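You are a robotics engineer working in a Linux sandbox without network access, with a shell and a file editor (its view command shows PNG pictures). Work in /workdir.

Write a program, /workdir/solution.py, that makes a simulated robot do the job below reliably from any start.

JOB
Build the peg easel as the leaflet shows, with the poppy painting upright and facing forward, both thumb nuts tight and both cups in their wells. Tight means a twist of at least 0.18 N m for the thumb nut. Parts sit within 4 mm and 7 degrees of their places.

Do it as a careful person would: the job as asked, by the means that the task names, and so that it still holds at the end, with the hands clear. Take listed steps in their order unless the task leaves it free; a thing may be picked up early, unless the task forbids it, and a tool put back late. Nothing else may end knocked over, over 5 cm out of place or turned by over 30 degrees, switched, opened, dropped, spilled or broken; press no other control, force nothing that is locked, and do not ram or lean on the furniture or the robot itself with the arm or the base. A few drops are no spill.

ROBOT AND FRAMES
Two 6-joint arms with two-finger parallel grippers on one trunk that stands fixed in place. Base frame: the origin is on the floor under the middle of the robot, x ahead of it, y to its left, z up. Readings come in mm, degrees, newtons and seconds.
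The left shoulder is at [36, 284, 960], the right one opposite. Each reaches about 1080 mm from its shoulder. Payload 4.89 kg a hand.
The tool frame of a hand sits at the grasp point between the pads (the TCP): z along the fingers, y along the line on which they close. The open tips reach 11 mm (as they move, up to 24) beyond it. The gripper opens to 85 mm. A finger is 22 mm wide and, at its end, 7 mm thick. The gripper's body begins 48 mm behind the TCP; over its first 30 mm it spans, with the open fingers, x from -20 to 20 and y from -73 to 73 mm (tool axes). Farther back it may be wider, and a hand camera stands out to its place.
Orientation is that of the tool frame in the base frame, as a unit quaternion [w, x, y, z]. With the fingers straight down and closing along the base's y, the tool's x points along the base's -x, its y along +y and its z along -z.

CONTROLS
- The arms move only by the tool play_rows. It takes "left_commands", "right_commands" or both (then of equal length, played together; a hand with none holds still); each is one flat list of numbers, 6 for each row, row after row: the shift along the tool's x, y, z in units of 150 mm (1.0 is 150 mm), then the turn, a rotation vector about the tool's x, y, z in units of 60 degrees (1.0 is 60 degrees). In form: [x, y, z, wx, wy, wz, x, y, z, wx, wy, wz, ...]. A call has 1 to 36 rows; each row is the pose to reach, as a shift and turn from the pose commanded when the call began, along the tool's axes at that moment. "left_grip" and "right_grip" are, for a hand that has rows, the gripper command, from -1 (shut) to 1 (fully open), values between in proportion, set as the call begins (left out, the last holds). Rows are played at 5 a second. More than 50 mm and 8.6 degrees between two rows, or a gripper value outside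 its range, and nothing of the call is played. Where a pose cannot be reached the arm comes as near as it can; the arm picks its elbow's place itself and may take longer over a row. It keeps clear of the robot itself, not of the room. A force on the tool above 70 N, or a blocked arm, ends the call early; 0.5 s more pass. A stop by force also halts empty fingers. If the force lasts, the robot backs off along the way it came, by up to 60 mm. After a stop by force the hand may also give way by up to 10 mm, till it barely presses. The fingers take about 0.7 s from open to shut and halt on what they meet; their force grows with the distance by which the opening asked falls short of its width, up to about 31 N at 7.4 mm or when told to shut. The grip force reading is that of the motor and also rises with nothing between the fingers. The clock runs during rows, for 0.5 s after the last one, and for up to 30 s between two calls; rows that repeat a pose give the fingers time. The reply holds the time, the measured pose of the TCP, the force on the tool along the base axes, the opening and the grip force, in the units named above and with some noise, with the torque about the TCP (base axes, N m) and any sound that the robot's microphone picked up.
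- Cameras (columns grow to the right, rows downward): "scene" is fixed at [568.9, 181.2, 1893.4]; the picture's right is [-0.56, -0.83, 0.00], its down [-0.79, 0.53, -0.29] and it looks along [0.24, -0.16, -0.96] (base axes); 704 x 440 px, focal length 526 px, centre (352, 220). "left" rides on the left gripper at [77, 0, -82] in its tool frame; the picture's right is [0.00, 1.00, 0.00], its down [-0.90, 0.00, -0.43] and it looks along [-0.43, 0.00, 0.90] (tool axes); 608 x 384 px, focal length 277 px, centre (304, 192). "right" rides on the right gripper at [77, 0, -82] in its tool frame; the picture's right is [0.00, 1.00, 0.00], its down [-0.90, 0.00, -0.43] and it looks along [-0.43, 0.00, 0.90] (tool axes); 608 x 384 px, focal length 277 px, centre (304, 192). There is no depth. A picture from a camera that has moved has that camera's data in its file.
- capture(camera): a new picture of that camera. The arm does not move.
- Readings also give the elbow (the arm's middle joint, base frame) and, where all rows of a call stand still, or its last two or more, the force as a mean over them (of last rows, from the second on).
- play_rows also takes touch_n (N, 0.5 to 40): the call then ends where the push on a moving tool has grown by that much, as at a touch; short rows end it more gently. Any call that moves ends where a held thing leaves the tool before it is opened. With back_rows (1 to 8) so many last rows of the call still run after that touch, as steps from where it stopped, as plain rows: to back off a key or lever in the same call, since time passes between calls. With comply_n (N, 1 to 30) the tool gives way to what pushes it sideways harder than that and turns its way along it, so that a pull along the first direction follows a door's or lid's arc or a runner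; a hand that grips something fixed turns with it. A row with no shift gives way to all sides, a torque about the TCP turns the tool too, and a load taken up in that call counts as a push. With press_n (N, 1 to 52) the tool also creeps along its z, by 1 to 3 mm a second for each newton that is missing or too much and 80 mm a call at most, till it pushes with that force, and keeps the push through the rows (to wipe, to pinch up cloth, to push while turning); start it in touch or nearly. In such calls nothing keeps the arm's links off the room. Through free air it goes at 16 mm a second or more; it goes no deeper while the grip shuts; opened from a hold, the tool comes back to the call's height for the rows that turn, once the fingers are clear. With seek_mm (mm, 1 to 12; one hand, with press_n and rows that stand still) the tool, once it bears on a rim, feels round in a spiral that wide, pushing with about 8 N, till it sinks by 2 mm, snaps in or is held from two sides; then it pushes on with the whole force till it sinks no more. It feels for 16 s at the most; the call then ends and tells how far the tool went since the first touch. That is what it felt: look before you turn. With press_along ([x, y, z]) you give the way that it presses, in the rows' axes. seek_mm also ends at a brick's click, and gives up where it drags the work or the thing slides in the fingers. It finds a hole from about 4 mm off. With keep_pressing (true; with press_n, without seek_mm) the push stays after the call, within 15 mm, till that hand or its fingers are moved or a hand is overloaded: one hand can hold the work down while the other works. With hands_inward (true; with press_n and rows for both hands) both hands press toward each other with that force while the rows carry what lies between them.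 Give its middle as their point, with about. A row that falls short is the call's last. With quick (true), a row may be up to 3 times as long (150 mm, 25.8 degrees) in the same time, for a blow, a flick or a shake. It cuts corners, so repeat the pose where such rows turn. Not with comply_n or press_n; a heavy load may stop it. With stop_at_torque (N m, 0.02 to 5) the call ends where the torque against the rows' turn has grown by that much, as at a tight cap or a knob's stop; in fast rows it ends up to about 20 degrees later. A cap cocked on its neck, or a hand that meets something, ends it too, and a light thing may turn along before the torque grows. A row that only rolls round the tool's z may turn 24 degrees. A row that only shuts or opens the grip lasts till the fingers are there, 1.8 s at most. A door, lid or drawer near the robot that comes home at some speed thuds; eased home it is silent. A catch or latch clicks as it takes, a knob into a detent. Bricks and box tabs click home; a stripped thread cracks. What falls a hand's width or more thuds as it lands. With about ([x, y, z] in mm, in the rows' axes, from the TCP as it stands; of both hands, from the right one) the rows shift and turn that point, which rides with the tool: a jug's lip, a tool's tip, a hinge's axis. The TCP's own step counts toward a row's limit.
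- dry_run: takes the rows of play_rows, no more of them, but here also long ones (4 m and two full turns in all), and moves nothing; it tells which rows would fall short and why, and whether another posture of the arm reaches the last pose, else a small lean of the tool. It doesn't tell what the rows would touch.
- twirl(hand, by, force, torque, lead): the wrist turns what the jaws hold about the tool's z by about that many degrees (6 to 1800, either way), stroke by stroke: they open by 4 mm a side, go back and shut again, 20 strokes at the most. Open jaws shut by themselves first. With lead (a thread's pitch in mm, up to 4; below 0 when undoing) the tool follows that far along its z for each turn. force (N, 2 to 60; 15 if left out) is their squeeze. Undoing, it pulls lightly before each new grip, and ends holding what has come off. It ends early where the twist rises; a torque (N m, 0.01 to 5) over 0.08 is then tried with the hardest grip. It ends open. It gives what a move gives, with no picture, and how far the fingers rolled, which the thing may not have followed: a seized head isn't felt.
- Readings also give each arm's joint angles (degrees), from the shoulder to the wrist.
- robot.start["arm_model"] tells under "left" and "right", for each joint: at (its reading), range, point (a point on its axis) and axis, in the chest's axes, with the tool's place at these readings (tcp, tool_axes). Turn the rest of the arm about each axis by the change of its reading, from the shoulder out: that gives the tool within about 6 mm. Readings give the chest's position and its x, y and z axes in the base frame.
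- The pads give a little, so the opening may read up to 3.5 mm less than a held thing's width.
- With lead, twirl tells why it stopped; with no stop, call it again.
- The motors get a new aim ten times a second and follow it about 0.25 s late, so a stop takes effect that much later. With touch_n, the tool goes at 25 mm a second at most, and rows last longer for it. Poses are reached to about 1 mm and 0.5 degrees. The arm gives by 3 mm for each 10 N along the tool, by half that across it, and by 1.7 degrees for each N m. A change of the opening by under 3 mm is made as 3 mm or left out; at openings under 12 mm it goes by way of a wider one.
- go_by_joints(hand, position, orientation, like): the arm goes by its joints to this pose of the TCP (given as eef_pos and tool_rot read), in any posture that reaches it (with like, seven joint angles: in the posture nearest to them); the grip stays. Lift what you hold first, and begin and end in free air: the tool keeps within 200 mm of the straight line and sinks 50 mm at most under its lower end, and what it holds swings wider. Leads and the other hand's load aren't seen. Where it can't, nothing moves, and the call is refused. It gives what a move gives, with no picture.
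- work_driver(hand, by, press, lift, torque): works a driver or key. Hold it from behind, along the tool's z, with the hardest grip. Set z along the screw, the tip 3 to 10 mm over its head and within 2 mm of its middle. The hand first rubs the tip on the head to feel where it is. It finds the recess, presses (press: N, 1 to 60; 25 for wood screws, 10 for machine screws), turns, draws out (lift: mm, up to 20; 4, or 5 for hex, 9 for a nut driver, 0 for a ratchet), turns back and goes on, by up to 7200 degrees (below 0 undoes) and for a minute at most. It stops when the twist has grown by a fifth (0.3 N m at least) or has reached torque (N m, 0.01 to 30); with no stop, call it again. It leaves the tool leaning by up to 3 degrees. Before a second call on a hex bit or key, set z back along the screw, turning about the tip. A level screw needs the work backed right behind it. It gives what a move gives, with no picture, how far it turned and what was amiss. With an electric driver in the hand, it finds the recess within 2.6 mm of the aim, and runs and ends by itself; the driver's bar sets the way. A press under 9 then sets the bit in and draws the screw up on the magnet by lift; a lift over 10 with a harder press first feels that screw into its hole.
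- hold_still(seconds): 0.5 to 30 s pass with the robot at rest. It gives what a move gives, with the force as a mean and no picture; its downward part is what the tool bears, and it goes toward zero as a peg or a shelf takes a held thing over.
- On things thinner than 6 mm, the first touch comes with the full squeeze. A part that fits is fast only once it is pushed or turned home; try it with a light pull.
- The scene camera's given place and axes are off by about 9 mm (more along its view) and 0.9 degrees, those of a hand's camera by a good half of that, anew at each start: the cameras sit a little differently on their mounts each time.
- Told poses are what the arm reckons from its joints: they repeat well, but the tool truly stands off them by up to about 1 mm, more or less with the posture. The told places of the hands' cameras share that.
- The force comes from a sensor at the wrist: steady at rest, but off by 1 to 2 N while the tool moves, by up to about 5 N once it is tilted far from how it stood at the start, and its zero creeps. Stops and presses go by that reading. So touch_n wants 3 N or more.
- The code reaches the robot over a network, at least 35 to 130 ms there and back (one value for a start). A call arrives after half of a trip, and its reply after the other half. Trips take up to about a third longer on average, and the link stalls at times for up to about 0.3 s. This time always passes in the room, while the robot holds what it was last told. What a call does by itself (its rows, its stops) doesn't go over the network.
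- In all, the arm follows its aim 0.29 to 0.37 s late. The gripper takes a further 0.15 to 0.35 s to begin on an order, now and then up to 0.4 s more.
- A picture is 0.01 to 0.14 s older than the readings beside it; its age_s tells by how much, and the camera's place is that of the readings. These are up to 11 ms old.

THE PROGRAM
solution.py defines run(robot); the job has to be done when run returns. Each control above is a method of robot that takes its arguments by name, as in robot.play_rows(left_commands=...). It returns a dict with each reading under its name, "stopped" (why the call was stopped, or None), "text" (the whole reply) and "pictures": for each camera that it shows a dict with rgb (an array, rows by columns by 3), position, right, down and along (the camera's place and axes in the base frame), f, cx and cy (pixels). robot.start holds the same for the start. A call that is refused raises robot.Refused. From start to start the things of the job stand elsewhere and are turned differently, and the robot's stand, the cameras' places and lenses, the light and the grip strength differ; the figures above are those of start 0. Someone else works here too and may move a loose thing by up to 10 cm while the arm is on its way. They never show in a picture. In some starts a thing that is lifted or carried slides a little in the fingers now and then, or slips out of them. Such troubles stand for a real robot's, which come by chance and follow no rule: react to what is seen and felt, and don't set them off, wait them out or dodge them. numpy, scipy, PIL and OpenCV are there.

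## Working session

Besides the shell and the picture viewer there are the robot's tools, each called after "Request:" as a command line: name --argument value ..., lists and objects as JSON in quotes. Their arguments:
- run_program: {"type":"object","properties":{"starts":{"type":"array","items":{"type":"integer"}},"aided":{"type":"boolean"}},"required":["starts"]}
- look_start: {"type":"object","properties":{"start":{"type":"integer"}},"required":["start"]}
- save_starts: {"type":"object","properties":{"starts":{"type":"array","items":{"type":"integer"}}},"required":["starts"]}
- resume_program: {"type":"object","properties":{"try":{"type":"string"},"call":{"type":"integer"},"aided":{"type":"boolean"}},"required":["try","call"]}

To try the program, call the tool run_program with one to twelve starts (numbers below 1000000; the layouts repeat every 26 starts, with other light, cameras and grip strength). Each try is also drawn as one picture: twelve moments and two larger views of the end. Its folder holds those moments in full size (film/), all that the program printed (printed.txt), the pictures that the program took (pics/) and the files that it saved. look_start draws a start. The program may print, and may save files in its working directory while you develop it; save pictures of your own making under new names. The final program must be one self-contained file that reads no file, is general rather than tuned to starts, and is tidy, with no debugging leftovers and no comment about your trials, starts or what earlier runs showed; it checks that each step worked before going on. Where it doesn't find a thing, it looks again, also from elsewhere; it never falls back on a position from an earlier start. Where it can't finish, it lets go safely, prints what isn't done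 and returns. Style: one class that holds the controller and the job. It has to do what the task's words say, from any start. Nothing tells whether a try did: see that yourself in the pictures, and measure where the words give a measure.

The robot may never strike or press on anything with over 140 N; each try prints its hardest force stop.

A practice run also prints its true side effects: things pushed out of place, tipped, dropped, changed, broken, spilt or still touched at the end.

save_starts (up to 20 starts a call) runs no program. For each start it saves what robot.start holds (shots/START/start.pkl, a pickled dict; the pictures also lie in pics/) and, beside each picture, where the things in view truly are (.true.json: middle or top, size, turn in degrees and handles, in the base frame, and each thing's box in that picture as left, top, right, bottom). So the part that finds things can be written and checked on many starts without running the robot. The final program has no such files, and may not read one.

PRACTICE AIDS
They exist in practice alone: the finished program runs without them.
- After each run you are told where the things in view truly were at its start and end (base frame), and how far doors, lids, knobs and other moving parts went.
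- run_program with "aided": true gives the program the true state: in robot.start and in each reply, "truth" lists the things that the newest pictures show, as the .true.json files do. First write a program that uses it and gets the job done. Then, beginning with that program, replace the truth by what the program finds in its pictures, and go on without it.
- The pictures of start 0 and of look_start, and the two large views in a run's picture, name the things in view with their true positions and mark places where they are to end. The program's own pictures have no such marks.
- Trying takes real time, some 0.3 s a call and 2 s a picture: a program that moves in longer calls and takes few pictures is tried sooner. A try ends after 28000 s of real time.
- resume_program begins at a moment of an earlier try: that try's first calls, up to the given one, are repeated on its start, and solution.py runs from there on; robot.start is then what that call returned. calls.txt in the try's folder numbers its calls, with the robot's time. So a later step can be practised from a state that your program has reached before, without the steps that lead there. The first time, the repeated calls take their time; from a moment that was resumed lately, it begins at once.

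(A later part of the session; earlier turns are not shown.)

```bash
cd /workdir; wc -l src/*.py dev/*.py; cat dev/build.sh; cat src/10_head.py src/20_arm.py
```

```text
   394 src/10_head.py
   326 src/20_arm.py
   191 src/30_see.py
   198 src/40_find.py
   162 src/50_look.py
   144 src/60_plan.py
   140 src/70_hand.py
   257 src/75_mount.py
   143 src/80_job.py
    13 dev/drops.py
    34 dev/explore_base.py
   111 dev/fake.py
    62 dev/lib.py
   116 dev/measure.py
    11 dev/mont.py
    15 dev/ortho.py
    30 dev/reach.py
    12 dev/show.py
     4 dev/sub.py
    12 dev/t1.py
     9 dev/t2.py
    10 dev/t_survey.py
   112 dev/trace.py
     7 dev/truth.py
  2513 total
#!/bin/bash
# build.sh [dev files...] : joins src pieces into solution.py
cd /workdir; cat src/*.py "$@" > solution.py; python3 -m py_compile solution.py && wc -l solution.py
"""Builds the peg easel of the leaflet with two arms, their hand cameras and their force sensors.

Lengths are in mm, angles in degrees, poses are 4 x 4 matrices. The base is first set with its front
to the robot, for the uprights and the pegs, and then turned round, so that its top leans into reach.
Parts are found by fitting the edges of their models to the pictures.
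"""
from functools import lru_cache
from itertools import islice, product
from types import SimpleNamespace as Record

import cv2
import numpy as np
from scipy.sparse.csgraph import dijkstra
from scipy.spatial.transform import Rotation

EYE = np.eye(4)
UP = np.array([0.0, 0.0, 1.0])
SIDES = {"left": 1, "right": -1}
OTHER = {"left": "right", "right": "left"}


# ---------------------------------------------------------------- poses

def shift(x=0.0, y=0.0, z=0.0):
    pose = np.eye(4)
    pose[:3, 3] = x, y, z
    return pose


def spin(vector):
    pose = np.eye(4)
    pose[:3, :3] = Rotation.from_rotvec(np.radians(vector)).as_matrix()
    return pose


def turn(axis, degrees):
    return spin(np.eye(3)["xyz".index(axis)] * degrees)


def twist(vector):
    return shift(*vector[:3]) @ spin(vector[3:])


def untwist(pose):
    return np.r_[pose[:3, 3], np.degrees(Rotation.from_matrix(pose[:3, :3]).as_rotvec())]


def inverse(pose):
    return np.linalg.inv(pose)


def carry(pose, points):
    return np.asarray(points, float) @ pose[:3, :3].T + pose[:3, 3]


def length(vectors):
    return np.linalg.norm(vectors, axis=-1)


def unit(vectors):
    vectors = np.asarray(vectors, float)
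    return vectors / np.maximum(length(vectors), 1e-9)[..., None]


def frame(origin, z, y):
    """The pose at origin with this z axis, and its y axis as near to y as can be."""
    pose = np.eye(4)
    z = unit(z)
    x = unit(np.cross(y, z))
    pose[:3] = np.c_[x, np.cross(z, x), z, origin]
    return pose


def angle(a, b):
    return np.degrees(np.arccos(np.clip(unit(a) @ unit(b), -1, 1)))


def apart(a, b):
    """Distance and angle between two poses."""
    step = untwist(inverse(a) @ b)
    return length(step[:3]), length(step[3:])


DOWN = turn("y", 180)


# ---------------------------------------------------------------- solids

def box(low, high, place=EYE):
    low, high = np.array(low, float), np.array(high, float)
    return place @ shift(*(low + high) / 2), (high - low) / 2


def rod(bottom, top, radius, place=EYE):
    return place @ shift(z=(bottom + top) / 2), np.array([radius, radius, (top - bottom) / 2])


def dots(points):
    """Points as balls: rows of centre and radius."""
    return np.c_[points, np.zeros(len(points))]


def ring(radius, count):
    """Points, tangents and outward normals of a circle about z."""
    a = (np.arange(count) + 0.5) * 2 * np.pi / count
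    out = np.c_[np.cos(a), np.sin(a), 0 * a]
    return out * radius, np.cross(UP, out), out


def round_hole(place, diameter):
    points, tangents, out = ring(diameter / 2, 12 if diameter < 20 else 28)
    return carry(place, points), tangents @ place[:3, :3].T, -out @ place[:3, :3].T, place[:3, 2]


def square_hole(place, width, depth):
    points, tangents = [], []
    for quarter, (half, off) in enumerate([(width / 2, depth / 2), (depth / 2, width / 2)] * 2):
        side = place @ turn("z", 90 * quarter)
        points.append(carry(side, [[t * half, -off, 0] for t in (-0.7, -0.25, 0.25, 0.7)]))
        tangents.append(np.tile(side[:3, 0], (4, 1)))
    points, tangents = np.vstack(points), np.vstack(tangents)
    return points, tangents, np.cross(place[:3, 2], tangents), place[:3, 2]


def box_edges(place, half):
    """Rows of point, tangent, both face normals and both face widths along the edges of a box."""
    rows = []
    for k in range(3):
        i, j = (k + 1) % 3, (k + 2) % 3
        count = int(np.clip(half[k] / 2, 3, 44))
        for a, b in ((-1, -1), (-1, 1), (1, -1), (1, 1)):
            for t in (np.arange(count) + 0.5) / count * 2 - 1:
                point = np.zeros(3)
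                point[[k, i, j]] = t * (half[k] - 1), a * half[i], b * half[j]
                rows.append(np.r_[carry(place, point), place[:3, k], a * place[:3, i], b * place[:3, j],
                                  2 * half[j], 2 * half[i]])
    return np.array(rows)


def rod_edges(place, half, eye):
    """The same rows for the rims of a rod and for its sides as seen from eye."""
    radius, height = half[0], half[2]
    points, tangents, out = ring(radius, 24 if radius > 5 else 8)
    sizes = np.tile([2 * height, 2 * radius], (len(out), 1))
    rows = [np.c_[points + s * height * UP, tangents, out, 0 * out + s * UP, sizes] for s in (-1, 1)]
    eye = carry(inverse(place), eye)
    if length(eye[:2]) > radius * 1.05:
        for s in (-1, 1):
            a = np.arctan2(eye[1], eye[0]) + s * np.arccos(radius / length(eye[:2]))
            side = np.array([np.cos(a), np.sin(a), 0])
            to_eye = unit(eye * [1, 1, 0] - radius * side)
            rows += [np.r_[radius * side + z * UP, UP, side + to_eye, side - to_eye, 99, 99][None]
                     for z in np.linspace(1.5 - height, height - 1.5, int(0.8 * height)) if height > 2.5]
    rows = np.vstack(rows)
    rows[:, :12] = (rows[:, :12].reshape(-1, 4, 3) @ place[:3, :3].T).reshape(-1, 12)
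    rows[:, :3] += place[:3, 3]
    return rows


def hidden(points, eye, place, half, is_rod=False):
    """Which points the solid hides from eye."""
    back = inverse(place)
    start = carry(back, points)
    way = carry(back, eye) - start
    way[np.abs(way) < 1e-9] = 1e-9
    half = half - 0.25
    a, b = (-half - start) / way, (half - start) / way
    enter, leave = np.minimum(a, b).max(1), np.maximum(a, b).min(1)
    if is_rod:
        square = (way[:, :2] ** 2).sum(1)
        middle = -(start[:, :2] * way[:, :2]).sum(1) / square
        span = np.sqrt(np.maximum(middle ** 2 - ((start[:, :2] ** 2).sum(1) - half[0] ** 2) / square, 0))
        enter, leave = np.maximum(enter, middle - span), np.minimum(leave, middle + span)
    return np.maximum(enter, 0) < np.minimum(leave, 1)


def distances(points, place, half, is_rod=False):
    """Distances from a solid's surface, negative inside."""
    local = np.abs((points - place[:3, 3]) @ place[:3, :3])
    over = np.stack([length(local[..., :2]) - half[0], local[..., 2] - half[2]], -1) if is_rod else local - half
    return length(np.maximum(over, 0)) + np.minimum(over.max(-1), 0)


def resting(attitude, cloud, middle):
    """The pose in this attitude that has middle over the origin and the lowest point of cloud at height 0."""
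    return shift(*-carry(attitude, middle)[:2], -carry(attitude, cloud)[:, 2].min()) @ attitude


def shape(name, boxes=(), rods=(), holes=(), rests=(EYE,), lays=(), twins=(EYE,), colour="wood", enough=0.68):
    """A model: its solids, the edges that a picture shows, how it may be found lying (best first), how else
    it can be laid and its equivalent poses."""
    edges, cloud = [np.zeros((0, 14))], []
    for k, (place, half) in enumerate(boxes):
        rows = box_edges(place, half)
        for other in list(boxes[:k]) + list(boxes[k + 1:]):
            rows = rows[distances(rows[:, :3], *other) > 0.3]
        edges.append(rows)
        cloud += [rows[::3, :3], carry(place, half * (np.indices((2, 2, 2)).reshape(3, -1).T * 2 - 1))]
    for place, half in rods:
        cloud += [carry(place, ring(half[0], 12)[0] + z * half[2] * UP) for z in (-1, 0, 1)]
    cloud = np.vstack(cloud)
    middle = (cloud.min(0) + cloud.max(0)) / 2
    rests, lays = ([resting(attitude, cloud, middle) for attitude in group] for group in (rests, [rests[0], *lays]))
    return Record(name=name, boxes=boxes, rods=rods, holes=holes, edges=np.vstack(edges), cloud=cloud, middle=middle,
                  radius=length(cloud - middle).max(), rests=rests, lays=lays, twins=twins, colour=colour,
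                  round=not boxes, solids=[(*s, False) for s in boxes] + [(*s, True) for s in rods], grasps=[],
                  enough=enough)


def outline(model, eye, focal):
    """Points, tangents, outward directions and kinds (0 crease, 1 silhouette, 2 hole) of the visible edges."""
    rows = np.vstack([model.edges] + [rod_edges(place, half, eye) for place, half in model.rods])
    if model.colour == "metal":
        rows = rows[rows[:, 2] < 0.75 * model.cloud[:, 2].max()]
    sight = eye - rows[:, :3]
    facing = np.c_[(sight * rows[:, 6:9]).sum(1), (sight * rows[:, 9:12]).sum(1)]
    pixels = focal * facing * rows[:, 12:] / (sight ** 2).sum(1)[:, None]
    seen = (facing > 0).any(1) & ~((facing > 0).all(1) & (pixels.min(1) < 2.5))
    rows, facing = rows[seen], facing[seen]
    parts = [(rows[:, :3], rows[:, 3:6], rows[:, 6:9] + rows[:, 9:12], 1 - (facing > 0).all(1))]
    for points, tangents, out, normal in model.holes:
        if unit(eye - points[0]) @ normal > 0.3:
            parts.append((points, tangents, out, np.full(len(points), 2)))
    points, tangents, out, kinds = (np.concatenate(p) for p in zip(*parts))
    seen = ~np.any([hidden(points, eye, *solid) for solid in model.solids], axis=0)
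    return points[seen], tangents[seen], out[seen], kinds[seen]


# ---------------------------------------------------------------- the hand

LENS = frame([76.6, 0, -81.6], [-0.4302, 0, 0.9027], [-0.9027, 0, -0.4302])
COMPLIANCE = np.array([0.15, 0.15, 0.3])


def tip(gap):
    """How far the fingertips reach beyond the TCP at this opening."""
    return np.sqrt(57.15 ** 2 - (gap / 2 - 6) ** 2) - 33.15


@lru_cache(maxsize=None)
def hand_balls(gap):
    """Rows of centre and radius of balls that fill the hand, in the tool frame."""
    y, z = gap / 2, tip(gap)
    knuckle = -68 - 20 * (gap / 85) ** 2
    finger = [(x, y + 3.5, z - d, 3.5) for x in (-7.5, 0, 7.5) for d in (3.5, 11, 19, 27, 34)]
    finger += [(x, y + t, z, 0) for x in (-11, 11) for t in (0, 7)]
    finger += [(x, y + 7.5, z - d, 6) for x in (-5, 5) for d in (13, 23, 33)]
    finger += [(x, y + 10, z - 48, 11) for x in (-9, 9)] + [(x, y / 2 + 11, z / 2 - 65, 11) for x in (-9, 9)]
    finger += [(0, y + 23, z - 52, 13), (0, y / 2 + 40, (z - 52 + knuckle) / 2, 14), (0, 56, knuckle, 14),
               (0, 13, -68, 21), (0, 22, -88, 22), (84, 7, -98, 19)]
    finger = np.array(finger, float)
    body = [(0, 0, -d, 42) for d in (122, 148, 175, 205)] + [(0, 0, -242, 50), (0, 0, -265, 48),
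                                                             (-44, 0, -102, 25), (55, 0, -115, 10)]
    return np.vstack([finger, finger * [1, -1, 1, 1], body])


# Shares of the elbow and of the wrist's three corners in a ball's centre, and its radius.
ARM_BALLS = np.array([(1 - t, t, 0, 0, 62 - 16 * t) for t in np.linspace(0, 1, 10)] + [(1, -1, 1, 0, 70)]
                     + [(0, 1 - t, t, 0, 50) for t in (-0.2, 0.3, 0.65, 1)] + [(0, 0, 1 - t, t, 48) for t in (-0.25, 0.5)])


def finger_mask(gap, lens, picture):
    """Where a hand's picture shows its own fingers."""
    y, z = gap / 2, tip(gap)
    pieces = [[(11.5, y - 0.3, z + 0.5), (11.5, y + 8, z + 0.5), (11.5, y - 0.3, z - 38), (11.5, y + 8, z - 38)],
              [(11, y + 2, z - 6), (11, y + 14, z - 6), (11, y + 2, z - 45), (11, y + 16, z - 45)],
              [(20, y + 1, z - 38), (20, y + 18, z - 38), (20, 2, -70), (20, 22, -70)],
              [(15, y + 8, z - 38), (15, y + 33, z - 43), (15, 70, -72), (15, y + 8, z - 60)]]
    mask = np.zeros(picture.rgb.shape[:2], np.uint8)
    for piece in pieces:
        corners = np.vstack([piece, np.array(piece) * [-1, 1, 1]])
        for side in (1, -1):
            pixels = project(picture, lens, corners * [1, side, 1])[0]
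            cv2.fillConvexPoly(mask, cv2.convexHull(np.int32(np.round(pixels))), 1)
    return mask


def pinch(point, tilt, width, place=EYE, cost=0.0):
    """Both grasps whose fingertips end at point, closing along y and leaning by tilt from -z, in the axes of place."""
    tool = place @ shift(*point) @ turn("y", 180 + tilt) @ shift(z=-tip(width))
    return [Record(pose=tool @ turn("z", roll), width=width, cost=cost) for roll in (0, 180)]


def pinches(place, width, depth, spots, tilts):
    """Grasps on a bar along place's x whose top is at place; spots and tilts map values to their costs."""
    grasps = []
    for spot, spot_cost in spots.items():
        for tilt, tilt_cost in tilts.items():
            sin = np.sin(np.radians(tilt))
            point = [spot - min(depth, 20) / 2 * sin, 0, 11 * abs(sin) - depth]
            grasps += pinch(point, tilt, width, place, spot_cost + tilt_cost)
    return grasps


def leaning(*tilts, each=0.03):
    return {sign * tilt: each * tilt for tilt in tilts for sign in (1, -1)}


# ---------------------------------------------------------------- the kit

LEAN = 12.0
MAST = shift(0, 14.6, 55) @ turn("x", -LEAN)
SOCKET_DEPTH = 36.0
BOARD_THICKNESS = 6.0
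THREAD_LENGTH, THREAD_PITCH = 7.0, 1.0
NUT_TORQUE = 0.27
STEEP, LEVEL = (45, 60, 72), (65, 80, 90)
ALL_ROUND = [turn("z", a) for a in range(0, 360, 15)]
ON_END = [turn("y", 90), turn("y", -90)]

BASE = shape(
    "base",
    [box((-110, -19, -44.5), (110, 19, 0), MAST), box((-110, -102.5, 16), (110, -54.5, 30))]
    + [box((x - 10.6, -102, 0), (x + 10.6, 102, 16)) for x in (-89.8, 89.8)],
    holes=[square_hole(MAST @ shift(x), 20.7, 16.6) for x in (-60, 60)]
    + [round_hole(shift(x, -78.5, 30), 34.6) for x in (-45, 45)])
UPRIGHT = shape(
    "upright", [box((-10, -8, 0), (10, 8, 240))], [rod(240, 270, 2.5)],
    [round_hole(turn("x", 90 * s) @ shift(0, 56 * s, 8), 7) for s in (1, -1)],
    rests=[turn("x", -90), turn("y", 90)], lays=[turn("y", 90)], twins=[EYE, turn("z", 180)])
LEDGE = shape(
    "ledge", [box((-110, -27, 0), (110, 27, 20)), box((-110, -27, 20), (110, -17.5, 29))],
    holes=[square_hole(shift(x, 11, z) @ turn("x", a), 20.7, 16.6) for x in (-60, 60) for z, a in ((20, 0), (0, 180))],
    rests=[EYE, turn("x", 169), turn("x", 90), turn("x", -90)], lays=ON_END)
HOLDER = shape(
    "holder", [box((-80, -27, 9), (80, 27, 23)), box((-80, -27, 0), (80, -19.5, 9)), box((-80, 20, 0), (80, 27, 9))],
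    holes=[square_hole(shift(x, 11, z) @ turn("x", a), 20.7, 16.6) for x in (-60, 60) for z, a in ((23, 0), (9, 180))],
    rests=[turn("x", a) for a in (0, 180, 90, -90)], lays=ON_END)
RAIL = shape(
    "rail", [box((-80, -12, 0), (80, 12, 16))],
< truncated lines 360-463 >
...head = np.stack([np.cos(heading), np.sin(heading), 0 * heading], -1)
        across = np.cross(UP, ahead)
        link = unit(np.cross(z, across))
        end = wrist - arm.wrist * link
        out, up = (end * ahead).sum(-1), end[..., 2]
        span = np.hypot(out, up)
        elbow = np.arccos(np.clip((span ** 2 - arm.upper ** 2 - arm.fore ** 2) / (2 * arm.upper * arm.fore), -1, 1))
        shoulder = np.arctan2(out, up) - np.arctan2(arm.fore * np.sin(elbow), arm.upper + arm.fore * np.cos(elbow))
        pitch = shoulder + elbow + np.pi / 2 - np.arctan2((link * ahead).sum(-1), link[..., 2])
        swing = np.arccos(np.clip(-sign * (z * across).sum(-1), -1, 1))
        roll = -sign * np.arctan2((np.cross(x, link) * z).sum(-1), -(link * x).sum(-1))
        joints = np.degrees(np.stack([-sign * heading, shoulder, elbow, pitch, swing, roll], -1))
        joints[..., 3] = (joints[..., 3] + 75) % 360 - 75
        allowed = ((joints > arm.limits[:, 0] + 2.5) & (joints < arm.limits[:, 1] - 2.5)).all(-1)
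        allowed &= (np.sin(swing) > 0.4) & (joints[..., 3] > 25) & (joints[..., 2] < 145)
        return joints, np.where(allowed, arm.upper + arm.fore - span - 3, -99.0)

    def skeleton(self, side, joints):
        """The tool's poses at these joint angles, and the ends of the arm's links."""
        arm, sign = self.links[side], SIDES[side]
        heading, shoulder, elbow, pitch, swing, roll = np.radians(joints).T[..., None]
        ahead = np.cos(heading) * [1, 0, 0] - sign * np.sin(heading) * [0, 1, 0]
        across = np.cos(heading) * [0, 1, 0] + sign * np.sin(heading) * [1, 0, 0]
        upper, fore, link, normal = (np.sin(a) * ahead + np.cos(a) * UP for a in (
            shoulder, shoulder + elbow, shoulder + elbow - pitch + np.pi / 2, shoulder + elbow - pitch + np.pi))
        bend = arm.root + arm.upper * upper
        end = bend + arm.fore * fore
        knuckle = end + arm.offset * across
        z = np.sin(swing) * normal - sign * np.cos(swing) * across
        out = np.cos(swing) * normal + sign * np.sin(swing) * across
        x, y = -np.cos(roll) * link - np.sin(roll) * out, sign * (np.cos(roll) * out - np.sin(roll) * link)
        poses = np.tile(EYE, z.shape[:-1] + (1, 1))
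        poses[..., :3, :] = np.stack([x, y, z, knuckle + arm.wrist * link + arm.hand * z], -1)
        return poses, np.stack([bend, end, knuckle, knuckle + arm.wrist * link], -2)

    def arm_balls(self, side, pose):
        """Balls that fill the arm behind the hand."""
        ends = self.skeleton(side, self.solve_joints(side, pose)[0])[1]
        return np.c_[ARM_BALLS[:, :4] @ ends, ARM_BALLS[:, 4]]

    # ------------------------------------------------------------ readings and calls

    def tool(self, side):
        pose = shift(*self.reading[side + "_eef_pos"])
        pose[:3, :3] = Rotation.from_quat(np.roll(self.reading[side + "_tool_rot"], -1)).as_matrix()
        return pose

    def gap(self, side):
        return float(np.clip(self.reading[side + "_finger_gap"], 0, 85))

    def force(self, side):
        return np.array(self.reading[side + "_force"], float)

    def call(self, control, **arguments):
        try:
            reply = getattr(self.robot, control)(**arguments)
        except self.robot.Refused as refusal:
            raise Setback(f"{control} was refused: {refusal}") from None
        self.reading.update(reply)
        for side, thing in self.held.items():
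            if thing:
                thing.pose = self.tool(side) @ thing.grip
        return reply

    def play(self, side, poses, gap=None, **options):
        """Plays tool poses as rows, in as many calls as it takes; tells why it stopped, if it did."""
        poses = list(poses)
        if gap is not None:
            options[side + "_grip"] = float(np.clip(gap / 42.5 - 1, -1, 1))
        while poses:
            rows = np.array([untwist(inverse(self.aim[side]) @ pose) for pose in poses[:36]])
            too_far = np.flatnonzero(length(rows[:, 3:]) > 100)
            rows = rows[:too_far[0]] if len(too_far) else rows
            commands = (rows / [150, 150, 150, 60, 60, 60]).ravel().tolist()
            stopped = self.call("play_rows", **{side + "_commands": commands}, **options)["stopped"]
            self.aim[side], poses = poses[len(rows) - 1], poses[len(rows):]
            if stopped or "press_n" in options or "comply_n" in options:
                self.aim[side] = self.tool(side)
            if stopped:
                return stopped
        return None

    def line(self, side, goal, step=25.0, **options):
        """Moves the tool straight to goal, by step mm a row."""
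        self.make_way(side, [goal])
        start = self.aim[side]
        way = untwist(inverse(start) @ goal)
        count = int(np.ceil(max(length(way[:3]) / step, length(way[3:]) / min(step / 3, 6), 0.5)))
        return self.play(side, [start @ twist(way * (k + 1) / count) for k in range(count)], **options)

    def ease(self, side, free):
        """Takes the push off a tool that has given way under it; free is the force that it read without a push."""
        tool = self.tool(side)
        push = (self.force(side) - free) @ tool[:3, :3]
        self.aim[side] = tool
        if length(push) > 4:
            self.aim[side] = tool @ shift(*-push * COMPLIANCE)
            self.play(side, [tool] * 2)
            self.aim[side] = self.tool(side)

    def set_gap(self, side, gap):
        if gap == 0 or abs(gap - self.gap(side)) > 3:
            self.play(side, [self.aim[side]] * 2, gap)

    # ------------------------------------------------------------ clearance and free moves

    def body(self, side, pose, gap, load=None):
        """Balls that fill an arm with its tool at pose, and points of its load (a model and its grip)."""
        hand = hand_balls(round(gap))
        balls = [np.c_[carry(pose, hand[:, :3]), hand[:, 3]], self.arm_balls(side, pose)]
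        if load:
            balls.append(dots(carry(pose @ load[1], load[0])))
        return np.vstack(balls)

    def load(self, side):
        thing = self.held[side]
        return thing and (carry(inverse(thing.pose), self.cloud(thing)), thing.grip)

    def family(self, thing):
        """A thing with all that is mounted on it."""
        return [thing] + [t for t in self.things if t.seat is not None and thing.model is BASE]

    def cloud(self, thing):
        return np.vstack([carry(self.where(t), t.model.cloud) for t in self.family(thing)])

    def where(self, thing):
        return thing.pose if thing.seat is None else self.base.pose @ thing.seat

    def room(self, balls, without=(), ground=1):
        """The least distance of balls from the things, the leaflet and (times ground) the table and its boards."""
        centres, radii = balls[:, :3], balls[:, 3]
        height = centres[:, 2] - self.table.height
        before = np.maximum(self.table.near - centres[:, 0], 0) if self.table.near else 0
        least = ground * (np.where(before > 0, np.hypot(np.maximum(height, 0), before), height) - radii).min()
        if self.table.far:
            behind = (self.table.far + 0.55 * height - centres[:, 0]) * 0.87 - radii
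            least = min(least, np.maximum(behind, height - 290 - radii).min())
        return self.room_among(balls, without, least, ground)

    def room_among(self, balls, without, least=50.0, ground=1):
        """The least distance of balls from the things, if it is under least."""
        centres, radii = balls[:, :3], balls[:, 3]
        for thing in self.things:
            if any(thing is t for t in without):
                continue
            pose = self.where(thing)
            near = length(centres - carry(pose, thing.model.middle)) - radii - thing.model.radius < least
            if near.any():
                for place, half, is_rod in thing.model.solids:
                    gap = (distances(centres[near], pose @ place, half, is_rod) - radii[near]).min()
                    least = min(least, gap * (ground if thing.model is BOARD else 1))
        return least

    def other_arm(self, side, pose=None):
        """Balls for the other arm and its load, where it is or with its tool at pose."""
        other = OTHER[side]
        balls = self.body(other, self.aim[other] if pose is None else pose, self.gap(other), self.load(other))
        return balls[(balls[:, 3] > 10) | (np.arange(len(balls)) % 4 == 0)]

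    def between(self, balls, other):
        some = balls[(balls[:, 3] > 10) | (np.arange(len(balls)) % 4 == 0)]
        return (length(some[:, None, :3] - other[:, :3]) - some[:, None, 3] - other[:, 3]).min()

    def free_room(self, side, pose, other, gap=None):
        """The clearance of an arm and what it holds from everything else."""
        balls = self.body(side, pose, self.gap(side) if gap is None else gap, self.load(side))
        return min(self.between(balls, other) - 15, self.room(balls, self.family(self.held[side]) if self.held[side] else ()))

    def make_way(self, side, poses):
        """Sends the other arm aside if the tool would come too near to it at one of these poses."""
        other = self.other_arm(side)
        if min(self.between(self.body(side, pose, self.gap(side), self.load(side)), other) for pose in poses) < 10:
            if not self.park(OTHER[side]):
                raise Setback("the arms block each other")

    def joint_leg(self, side, a, b, step):
        """Tool poses from joints a to joints b, easing in and out."""
        rough = self.skeleton(side, np.linspace(a, b, 9))[0]
        shifts = length(np.diff(rough[:, :3, 3], axis=0))
        turns = np.degrees(np.arccos(np.clip(((rough[1:, :3, :3] * rough[:-1, :3, :3]).sum((1, 2)) - 1) / 2, -1, 1)))
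        count = int(np.ceil(8 * max(shifts.max() / step, turns.max() / min(step / 5, 7), 1 / 8)))
        speeds = np.r_[0.35, 0.7, np.ones(count - 1), 0.7, 0.35]
        return self.skeleton(side, a + np.outer(np.cumsum(speeds) / speeds.sum(), b - a))[0]

    def corners(self, side, start, goal):
        """Poses by way of which the tool might get round what stands between start and goal."""
        a, b = self.solve_joints(side, [start, goal])[0]
        poses = [shift(z=h) @ pose @ shift(x, 0, -z) for pose in (start, goal)
                 for x, z, h in ((0, 45, 0), (0, 100, 0), (0, 90, 80), (50, 70, 0))]
        middles = list(self.skeleton(side, np.linspace(a, b, 5)[1:-1])[0])
        rests = [self.rest_pose(side) @ turn("z", roll) for roll in (0, 90, -90)]
        for pose in [start, goal] + middles + rests:
            inward = unit((self.links[side].root - pose[:3, 3]) * [1, 1, 0])
            moves = (50, 0), (120, 0), (200, 0), (280, 0), (110, 70), (200, 70), (290, 70), (260, 160), (40, 150)
            poses += [shift(*h * UP + d * inward) @ pose for h, d in moves]
        return poses

    def route(self, side, goal, margin=6):
        """Joint angles of the corners of a clear way to goal, or None. A load stays low and over the table if it can."""
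        start, other, thing = self.aim[side], self.other_arm(side), self.held[side]
        ends = [self.free_room(side, pose, other) for pose in (start, goal)]
        if self.solve_joints(side, goal)[1] < 0 or ends[1] < 0:
            return None

        def is_clear(pose):
            gone = length(pose[:3, 3] - [start[:3, 3], goal[:3, 3]])
            wanted = min(margin, *(0.8 * np.minimum(ends, 15) - 1 + margin / 130 * gone + 0.2 * np.minimum(ends, 0)))
            return self.free_room(side, pose, other) >= wanted

        def is_open(a, b):
            poses = self.joint_leg(side, a, b, 22)
            return all(is_clear(poses[k]) for k in sorted(range(len(poses)), key=lambda k: -((k + 1) & -(k + 1))))

        joints = self.solve_joints(side, [start, goal])[0]
        if is_open(*joints):
            return joints
        poses = self.corners(side, start, goal)
        poses = [start, goal] + [p for p, spare in zip(poses, self.solve_joints(side, poses)[1]) if spare > 0 and is_clear(p)]
        joints = self.solve_joints(side, poses)[0]
        costs = length((joints[:, None] - joints) * [1, 1, 0.6, 0.4, 0.4, 0.3]) + 4
        if thing:
            x, _, z = np.array([carry(pose @ thing.grip, thing.model.middle) for pose in poses]).T
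            costs += np.clip(self.table.near + 50 - x, 0, 60) + 0.03 * (z - self.table.height)
        tried = set()
        while len(tried) < 300:
            before = dijkstra(costs, indices=0, return_predecessors=True)[1]
            if before[1] < 0:
                return None
            way = [1]
            while way[0]:
                way.insert(0, before[way[0]])
            for leg in [leg for leg in zip(way, way[1:]) if leg not in tried]:
                tried.add(leg)
                if not is_open(*joints[list(leg)]):
                    costs[leg] = np.inf
                    break
            else:
                return joints[way]
        return None

    def travel(self, side, goal, gap=None):
        """Takes the tool to goal by a clear way, sending the other arm aside if need be."""
        if gap is not None and gap < self.gap(side):
            self.set_gap(side, gap)
        for margin, aside in ((20, False), (20, not self.held[OTHER[side]]), (6, False), (6, True)):
            if aside:
                self.park_other(side)
            way = self.route(side, goal, margin)
            if way is not None:
                break
        else:
            raise Setback(f"no clear way for the {side} hand")
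        self.follow(side, way)
        if gap is not None:
            self.set_gap(side, gap)

    def follow(self, side, way):
        """Moves an arm through the corners of a route."""
        for a, b in zip(way, way[1:]):
            stopped = self.play(side, self.joint_leg(side, a, b, 28 if self.held[side] else 42))
            if stopped:
                raise Setback(f"the {side} arm was stopped: {stopped}")
            miss = apart(self.tool(side), self.aim[side])[0]
            if miss > 2:
                meant, self.aim[side] = self.aim[side], self.tool(side)
                if miss > 15 or self.line(side, meant, step=8):
                    raise Setback(f"the {side} hand fell short of its goal")

    def rest_pose(self, side):
        return shift(500, 470 * SIDES[side], self.table.height + 300) @ DOWN

    def park(self, side):
        """Takes an arm aside; tells whether it is there."""
        goal = self.rest_pose(side)
        if apart(self.aim[side], goal)[0] < 12:
            return True
        for margin in (20, 6):
            way = self.route(side, goal, margin)
            if way is not None:
                self.follow(side, way)
                return True
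        return False

    def park_other(self, side):
        """Takes the other arm aside, and this one first if it is in the way."""
        if not self.park(OTHER[side]) and not (self.park(side) and self.park(OTHER[side])):
            raise Setback("the arms block each other")
```

```bash
cd /workdir; sed -n 340,400p src/10_head.py; sed -n 1,70p src/20_arm.py
```

```text
CUP = shape("cup", rods=[rod(0, 30, 16.6)], holes=[round_hole(shift(z=30), 33.6)],
            rests=[EYE, turn("y", 20), turn("y", 90)], lays=[turn("y", 90)], twins=ALL_ROUND, colour="metal",
            enough=0.55)
BLOCK = shape("peg block", [box((-40.5, -13, 0), (40.5, 13, 30))],
              holes=[round_hole(shift(x, 0, 30), 7) for x in (-27, 27)], enough=0.6)
RACK = shape("rack", [box((-60, y - 6, 0), (60, y + 6, 20)) for y in (-15, 15)])
BOARD = shape("parts board", [box((-150, -130, 0), (150, 130, BOARD_THICKNESS)),
                              box((140, -130, BOARD_THICKNESS), (150, 130, 18))], colour="board", enough=0.58)
STOCK = [(BASE, 1), (BOARD, 2), (LEDGE, 1), (HOLDER, 1), (PAINTING, 1), (UPRIGHT, 2), (RAIL, 1), (BLOCK, 1),
         (CUP, 2), (NUT, 2), (PEG, 2)]

BASE.grasps = (pinches(MAST, 38, 30, {0: 0}, leaning(0, 15, 30))
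               + pinches(shift(0, -78.5, 30), 48, 20, {0: 1}, leaning(0, 15, 30, 45)))
UPRIGHT.grasps = pinches(frame([0, -8, 0], [0, -1, 0], [-1, 0, 0]), 20, 13.5,
                         {65: 0, 80: 0.3, 100: 0.8, 120: 1.5}, leaning(0, 8, 18, 30, each=0.02))
UPRIGHT.grasps += pinches(frame([10, 0, 0], [1, 0, 0], [0, -1, 0]), 16, 16, {80: 2, 110: 2.5}, leaning(0, 20, 40, each=0.02))
for end in (1, -1):
    LEDGE.grasps += pinches(shift(z=20), 54, 17.5, {95 * end: 0}, {end * t: 0.01 * t for t in (20, 30, 40)})
LEDGE.grasps += pinches(shift(z=20), 54, 17.5, {0: 0}, leaning(0, 20))
HOLDER.grasps = pinches(shift(z=23), 54, 20, {0: 0, -15: 0.5, 15: 0.5}, leaning(0, 10, 20, 30))
RAIL.grasps = pinches(shift(z=16), 24, 13.5, {0: 0, -20: 0.5, 20: 0.5}, leaning(0, 15, 30))
for bar, (y, z, roll, width, depth) in (
        [(LEDGE, s) for s in ((0, 20, 0, 54, 17), (0, 0, 180, 54, 16), (-27, 14.5, 90, 29, 20), (27, 10, -90, 20, 20))]
        + [(HOLDER, s) for s in ((0, 23, 0, 54, 20), (0, 0, 180, 54, 20), (-27, 11.5, 90, 23, 20), (27, 11.5, -90, 23, 20))]
        + [(RAIL, s) for s in ((0, 16, 0, 24, 13.5), (-12, 8, 90, 16, 20))]):
    for end in (1, -1):
        bar.grasps += pinches(shift(0, y, z) @ turn("x", roll), width, depth, {end * (bar.cloud[:, 0].max() - 25): 4},
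                              {end * 45: 0})
PAINTING.grasps = pinches(shift(z=130), 16, 17, {0: 0, -15: 0.5, 15: 0.5}, leaning(0, 10, 20, 30))
for tilt in (0, 20, 40, 55, 65, 80):
    PEG.grasps += pinch([min(11 * np.cos(np.radians(tilt)) - 6, 0.5) * (tilt > 45) - 2 * (25 < tilt < 45), 0, 3.5],
                        tilt, 16, cost=0.015 * tilt)
for off, tilt in product((0, -5, 5), (0, 20, -20)):
    PEG.grasps += pinch([off, -4, -6 + 11 * abs(np.sin(np.radians(tilt)))], tilt, 44, turn("x", 90), cost=2)
PEG.grasps += pinch([-3, 0, 8], 130, 16, cost=3)
NUT.grasps = pinch([0, 0, 3], 0, 26) + pinch([-8, 0, 9], 90, 26, cost=2) + pinch([0, 0, 11.5], 180, 26, cost=2)
for tilt, point in ((25, [-3, 0, 7.2]), (45, [-3, 0, 10.3]), (55, [-3, 0, 11.5]), (135, [-3, 0, 4])):
    NUT.grasps += pinch(point, tilt, 26, cost=1)
for tilt in (0, 20, 35, 50):
    CUP.grasps += pinch([-8 * np.sin(np.radians(tilt)), 0, 14 + 8 * np.sin(np.radians(tilt))], tilt, 34, cost=0.03 * tilt)


# ---------------------------------------------------------------- pictures

def project(picture, lens, points):
    """Pixels and depths of points, seen from the pose lens."""
    local = (np.asarray(points, float) - lens[:3, 3]) @ lens[:3, :3]
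    return picture.centre + picture.f * local[..., :2] / np.maximum(local[..., 2:], 1), local[..., 2]


def sample(image, pixels):
    pixels = np.float32(pixels)
    return cv2.remap(image, pixels[..., 0], pixels[..., 1], cv2.INTER_CUBIC, borderMode=cv2.BORDER_REPLICATE)


class Setback(Exception):
    """A step did not work out."""


class EaselBuilder:
    def __init__(self, robot):
        self.robot = robot
        self.reading = dict(robot.start)
        self.random = np.random.default_rng(0)
        self.links = {side: self.measure_links(side) for side in SIDES}
        self.aim = {side: self.tool(side) for side in SIDES}
        self.mount = {side: np.eye(4) for side in SIDES}
        self.held = {side: None for side in SIDES}
        self.things, self.lost = [], []
        self.base = self.site = self.yaw = None
        self.tasks = self.leaflet()
        self.table = Record(height=740.0, near=None, far=None)

    # ------------------------------------------------------------ kinematics

    def measure_links(self, side):
        model = self.robot.start["arm_model"][side]
        point, across = np.array(model["point"], float), np.array(model["axis"][1], float)
        flat = point - np.outer(point @ across, across)
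        down = np.array(model["tool_axes"][2], float)
        wrist = point[5] + unit(model["axis"][5]) * (unit(model["axis"][5]) @ (point[6] - point[5]))
        return Record(root=point[0] + self.robot.start["chest position"], upper=length(flat[3] - flat[1]),
                      fore=length(flat[4] - flat[3]), offset=(wrist - point[0]) @ across,
                      wrist=length(wrist - point[5]), hand=(model["tcp"] - wrist) @ down,
                      limits=np.delete(np.array(model["range"], float), 2, axis=0))

    def solve_joints(self, side, poses):
        """Joint angles for tool poses, and how many mm of reach are to spare (negative: out of reach)."""
        arm, sign = self.links[side], SIDES[side]
        poses = np.asarray(poses)
        x, z = poses[..., :3, 0], poses[..., :3, 2]
        wrist = poses[..., :3, 3] - arm.hand * z - arm.root
        heading = np.arctan2(wrist[..., 1], wrist[..., 0])
        heading = heading - np.arcsin(np.clip(arm.offset / length(wrist[..., :2]), -1, 1))
        ahead = np.stack([np.cos(heading), np.sin(heading), 0 * heading], -1)
        across = np.cross(UP, ahead)
        link = unit(np.cross(z, across))
        end = wrist - arm.wrist * link
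        out, up = (end * ahead).sum(-1), end[..., 2]
        span = np.hypot(out, up)
        elbow = np.arccos(np.clip((span ** 2 - arm.upper ** 2 - arm.fore ** 2) / (2 * arm.upper * arm.fore), -1, 1))
        shoulder = np.arctan2(out, up) - np.arctan2(arm.fore * np.sin(elbow), arm.upper + arm.fore * np.cos(elbow))
        pitch = shoulder + elbow + np.pi / 2 - np.arctan2((link * ahead).sum(-1), link[..., 2])
        swing = np.arccos(np.clip(-sign * (z * across).sum(-1), -1, 1))
        roll = -sign * np.arctan2((np.cross(x, link) * z).sum(-1), -(link * x).sum(-1))
        joints = np.degrees(np.stack([-sign * heading, shoulder, elbow, pitch, swing, roll], -1))
        joints[..., 3] = (joints[..., 3] + 75) % 360 - 75
        allowed = ((joints > arm.limits[:, 0] + 2.5) & (joints < arm.limits[:, 1] - 2.5)).all(-1)
        allowed &= (np.sin(swing) > 0.4) & (joints[..., 3] > 25) & (joints[..., 2] < 145)
        return joints, np.where(allowed, arm.upper + arm.fore - span - 3, -99.0)

    def skeleton(self, side, joints):
        """The tool's poses at these joint angles, and the ends of the arm's links."""
        arm, sign = self.links[side], SIDES[side]
        heading, shoulder, elbow, pitch, swing, roll = np.radians(joints).T[..., None]
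        ahead = np.cos(heading) * [1, 0, 0] - sign * np.sin(heading) * [0, 1, 0]
        across = np.cos(heading) * [0, 1, 0] + sign * np.sin(heading) * [1, 0, 0]
        upper, fore, link, normal = (np.sin(a) * ahead + np.cos(a) * UP for a in (
            shoulder, shoulder + elbow, shoulder + elbow - pitch + np.pi / 2, shoulder + elbow - pitch + np.pi))
        bend = arm.root + arm.upper * upper
        end = bend + arm.fore * fore
        knuckle = end + arm.offset * across
        z = np.sin(swing) * normal - sign * np.cos(swing) * across
        out = np.cos(swing) * normal + sign * np.sin(swing) * across
        x, y = -np.cos(roll) * link - np.sin(roll) * out, sign * (np.cos(roll) * out - np.sin(roll) * link)
```

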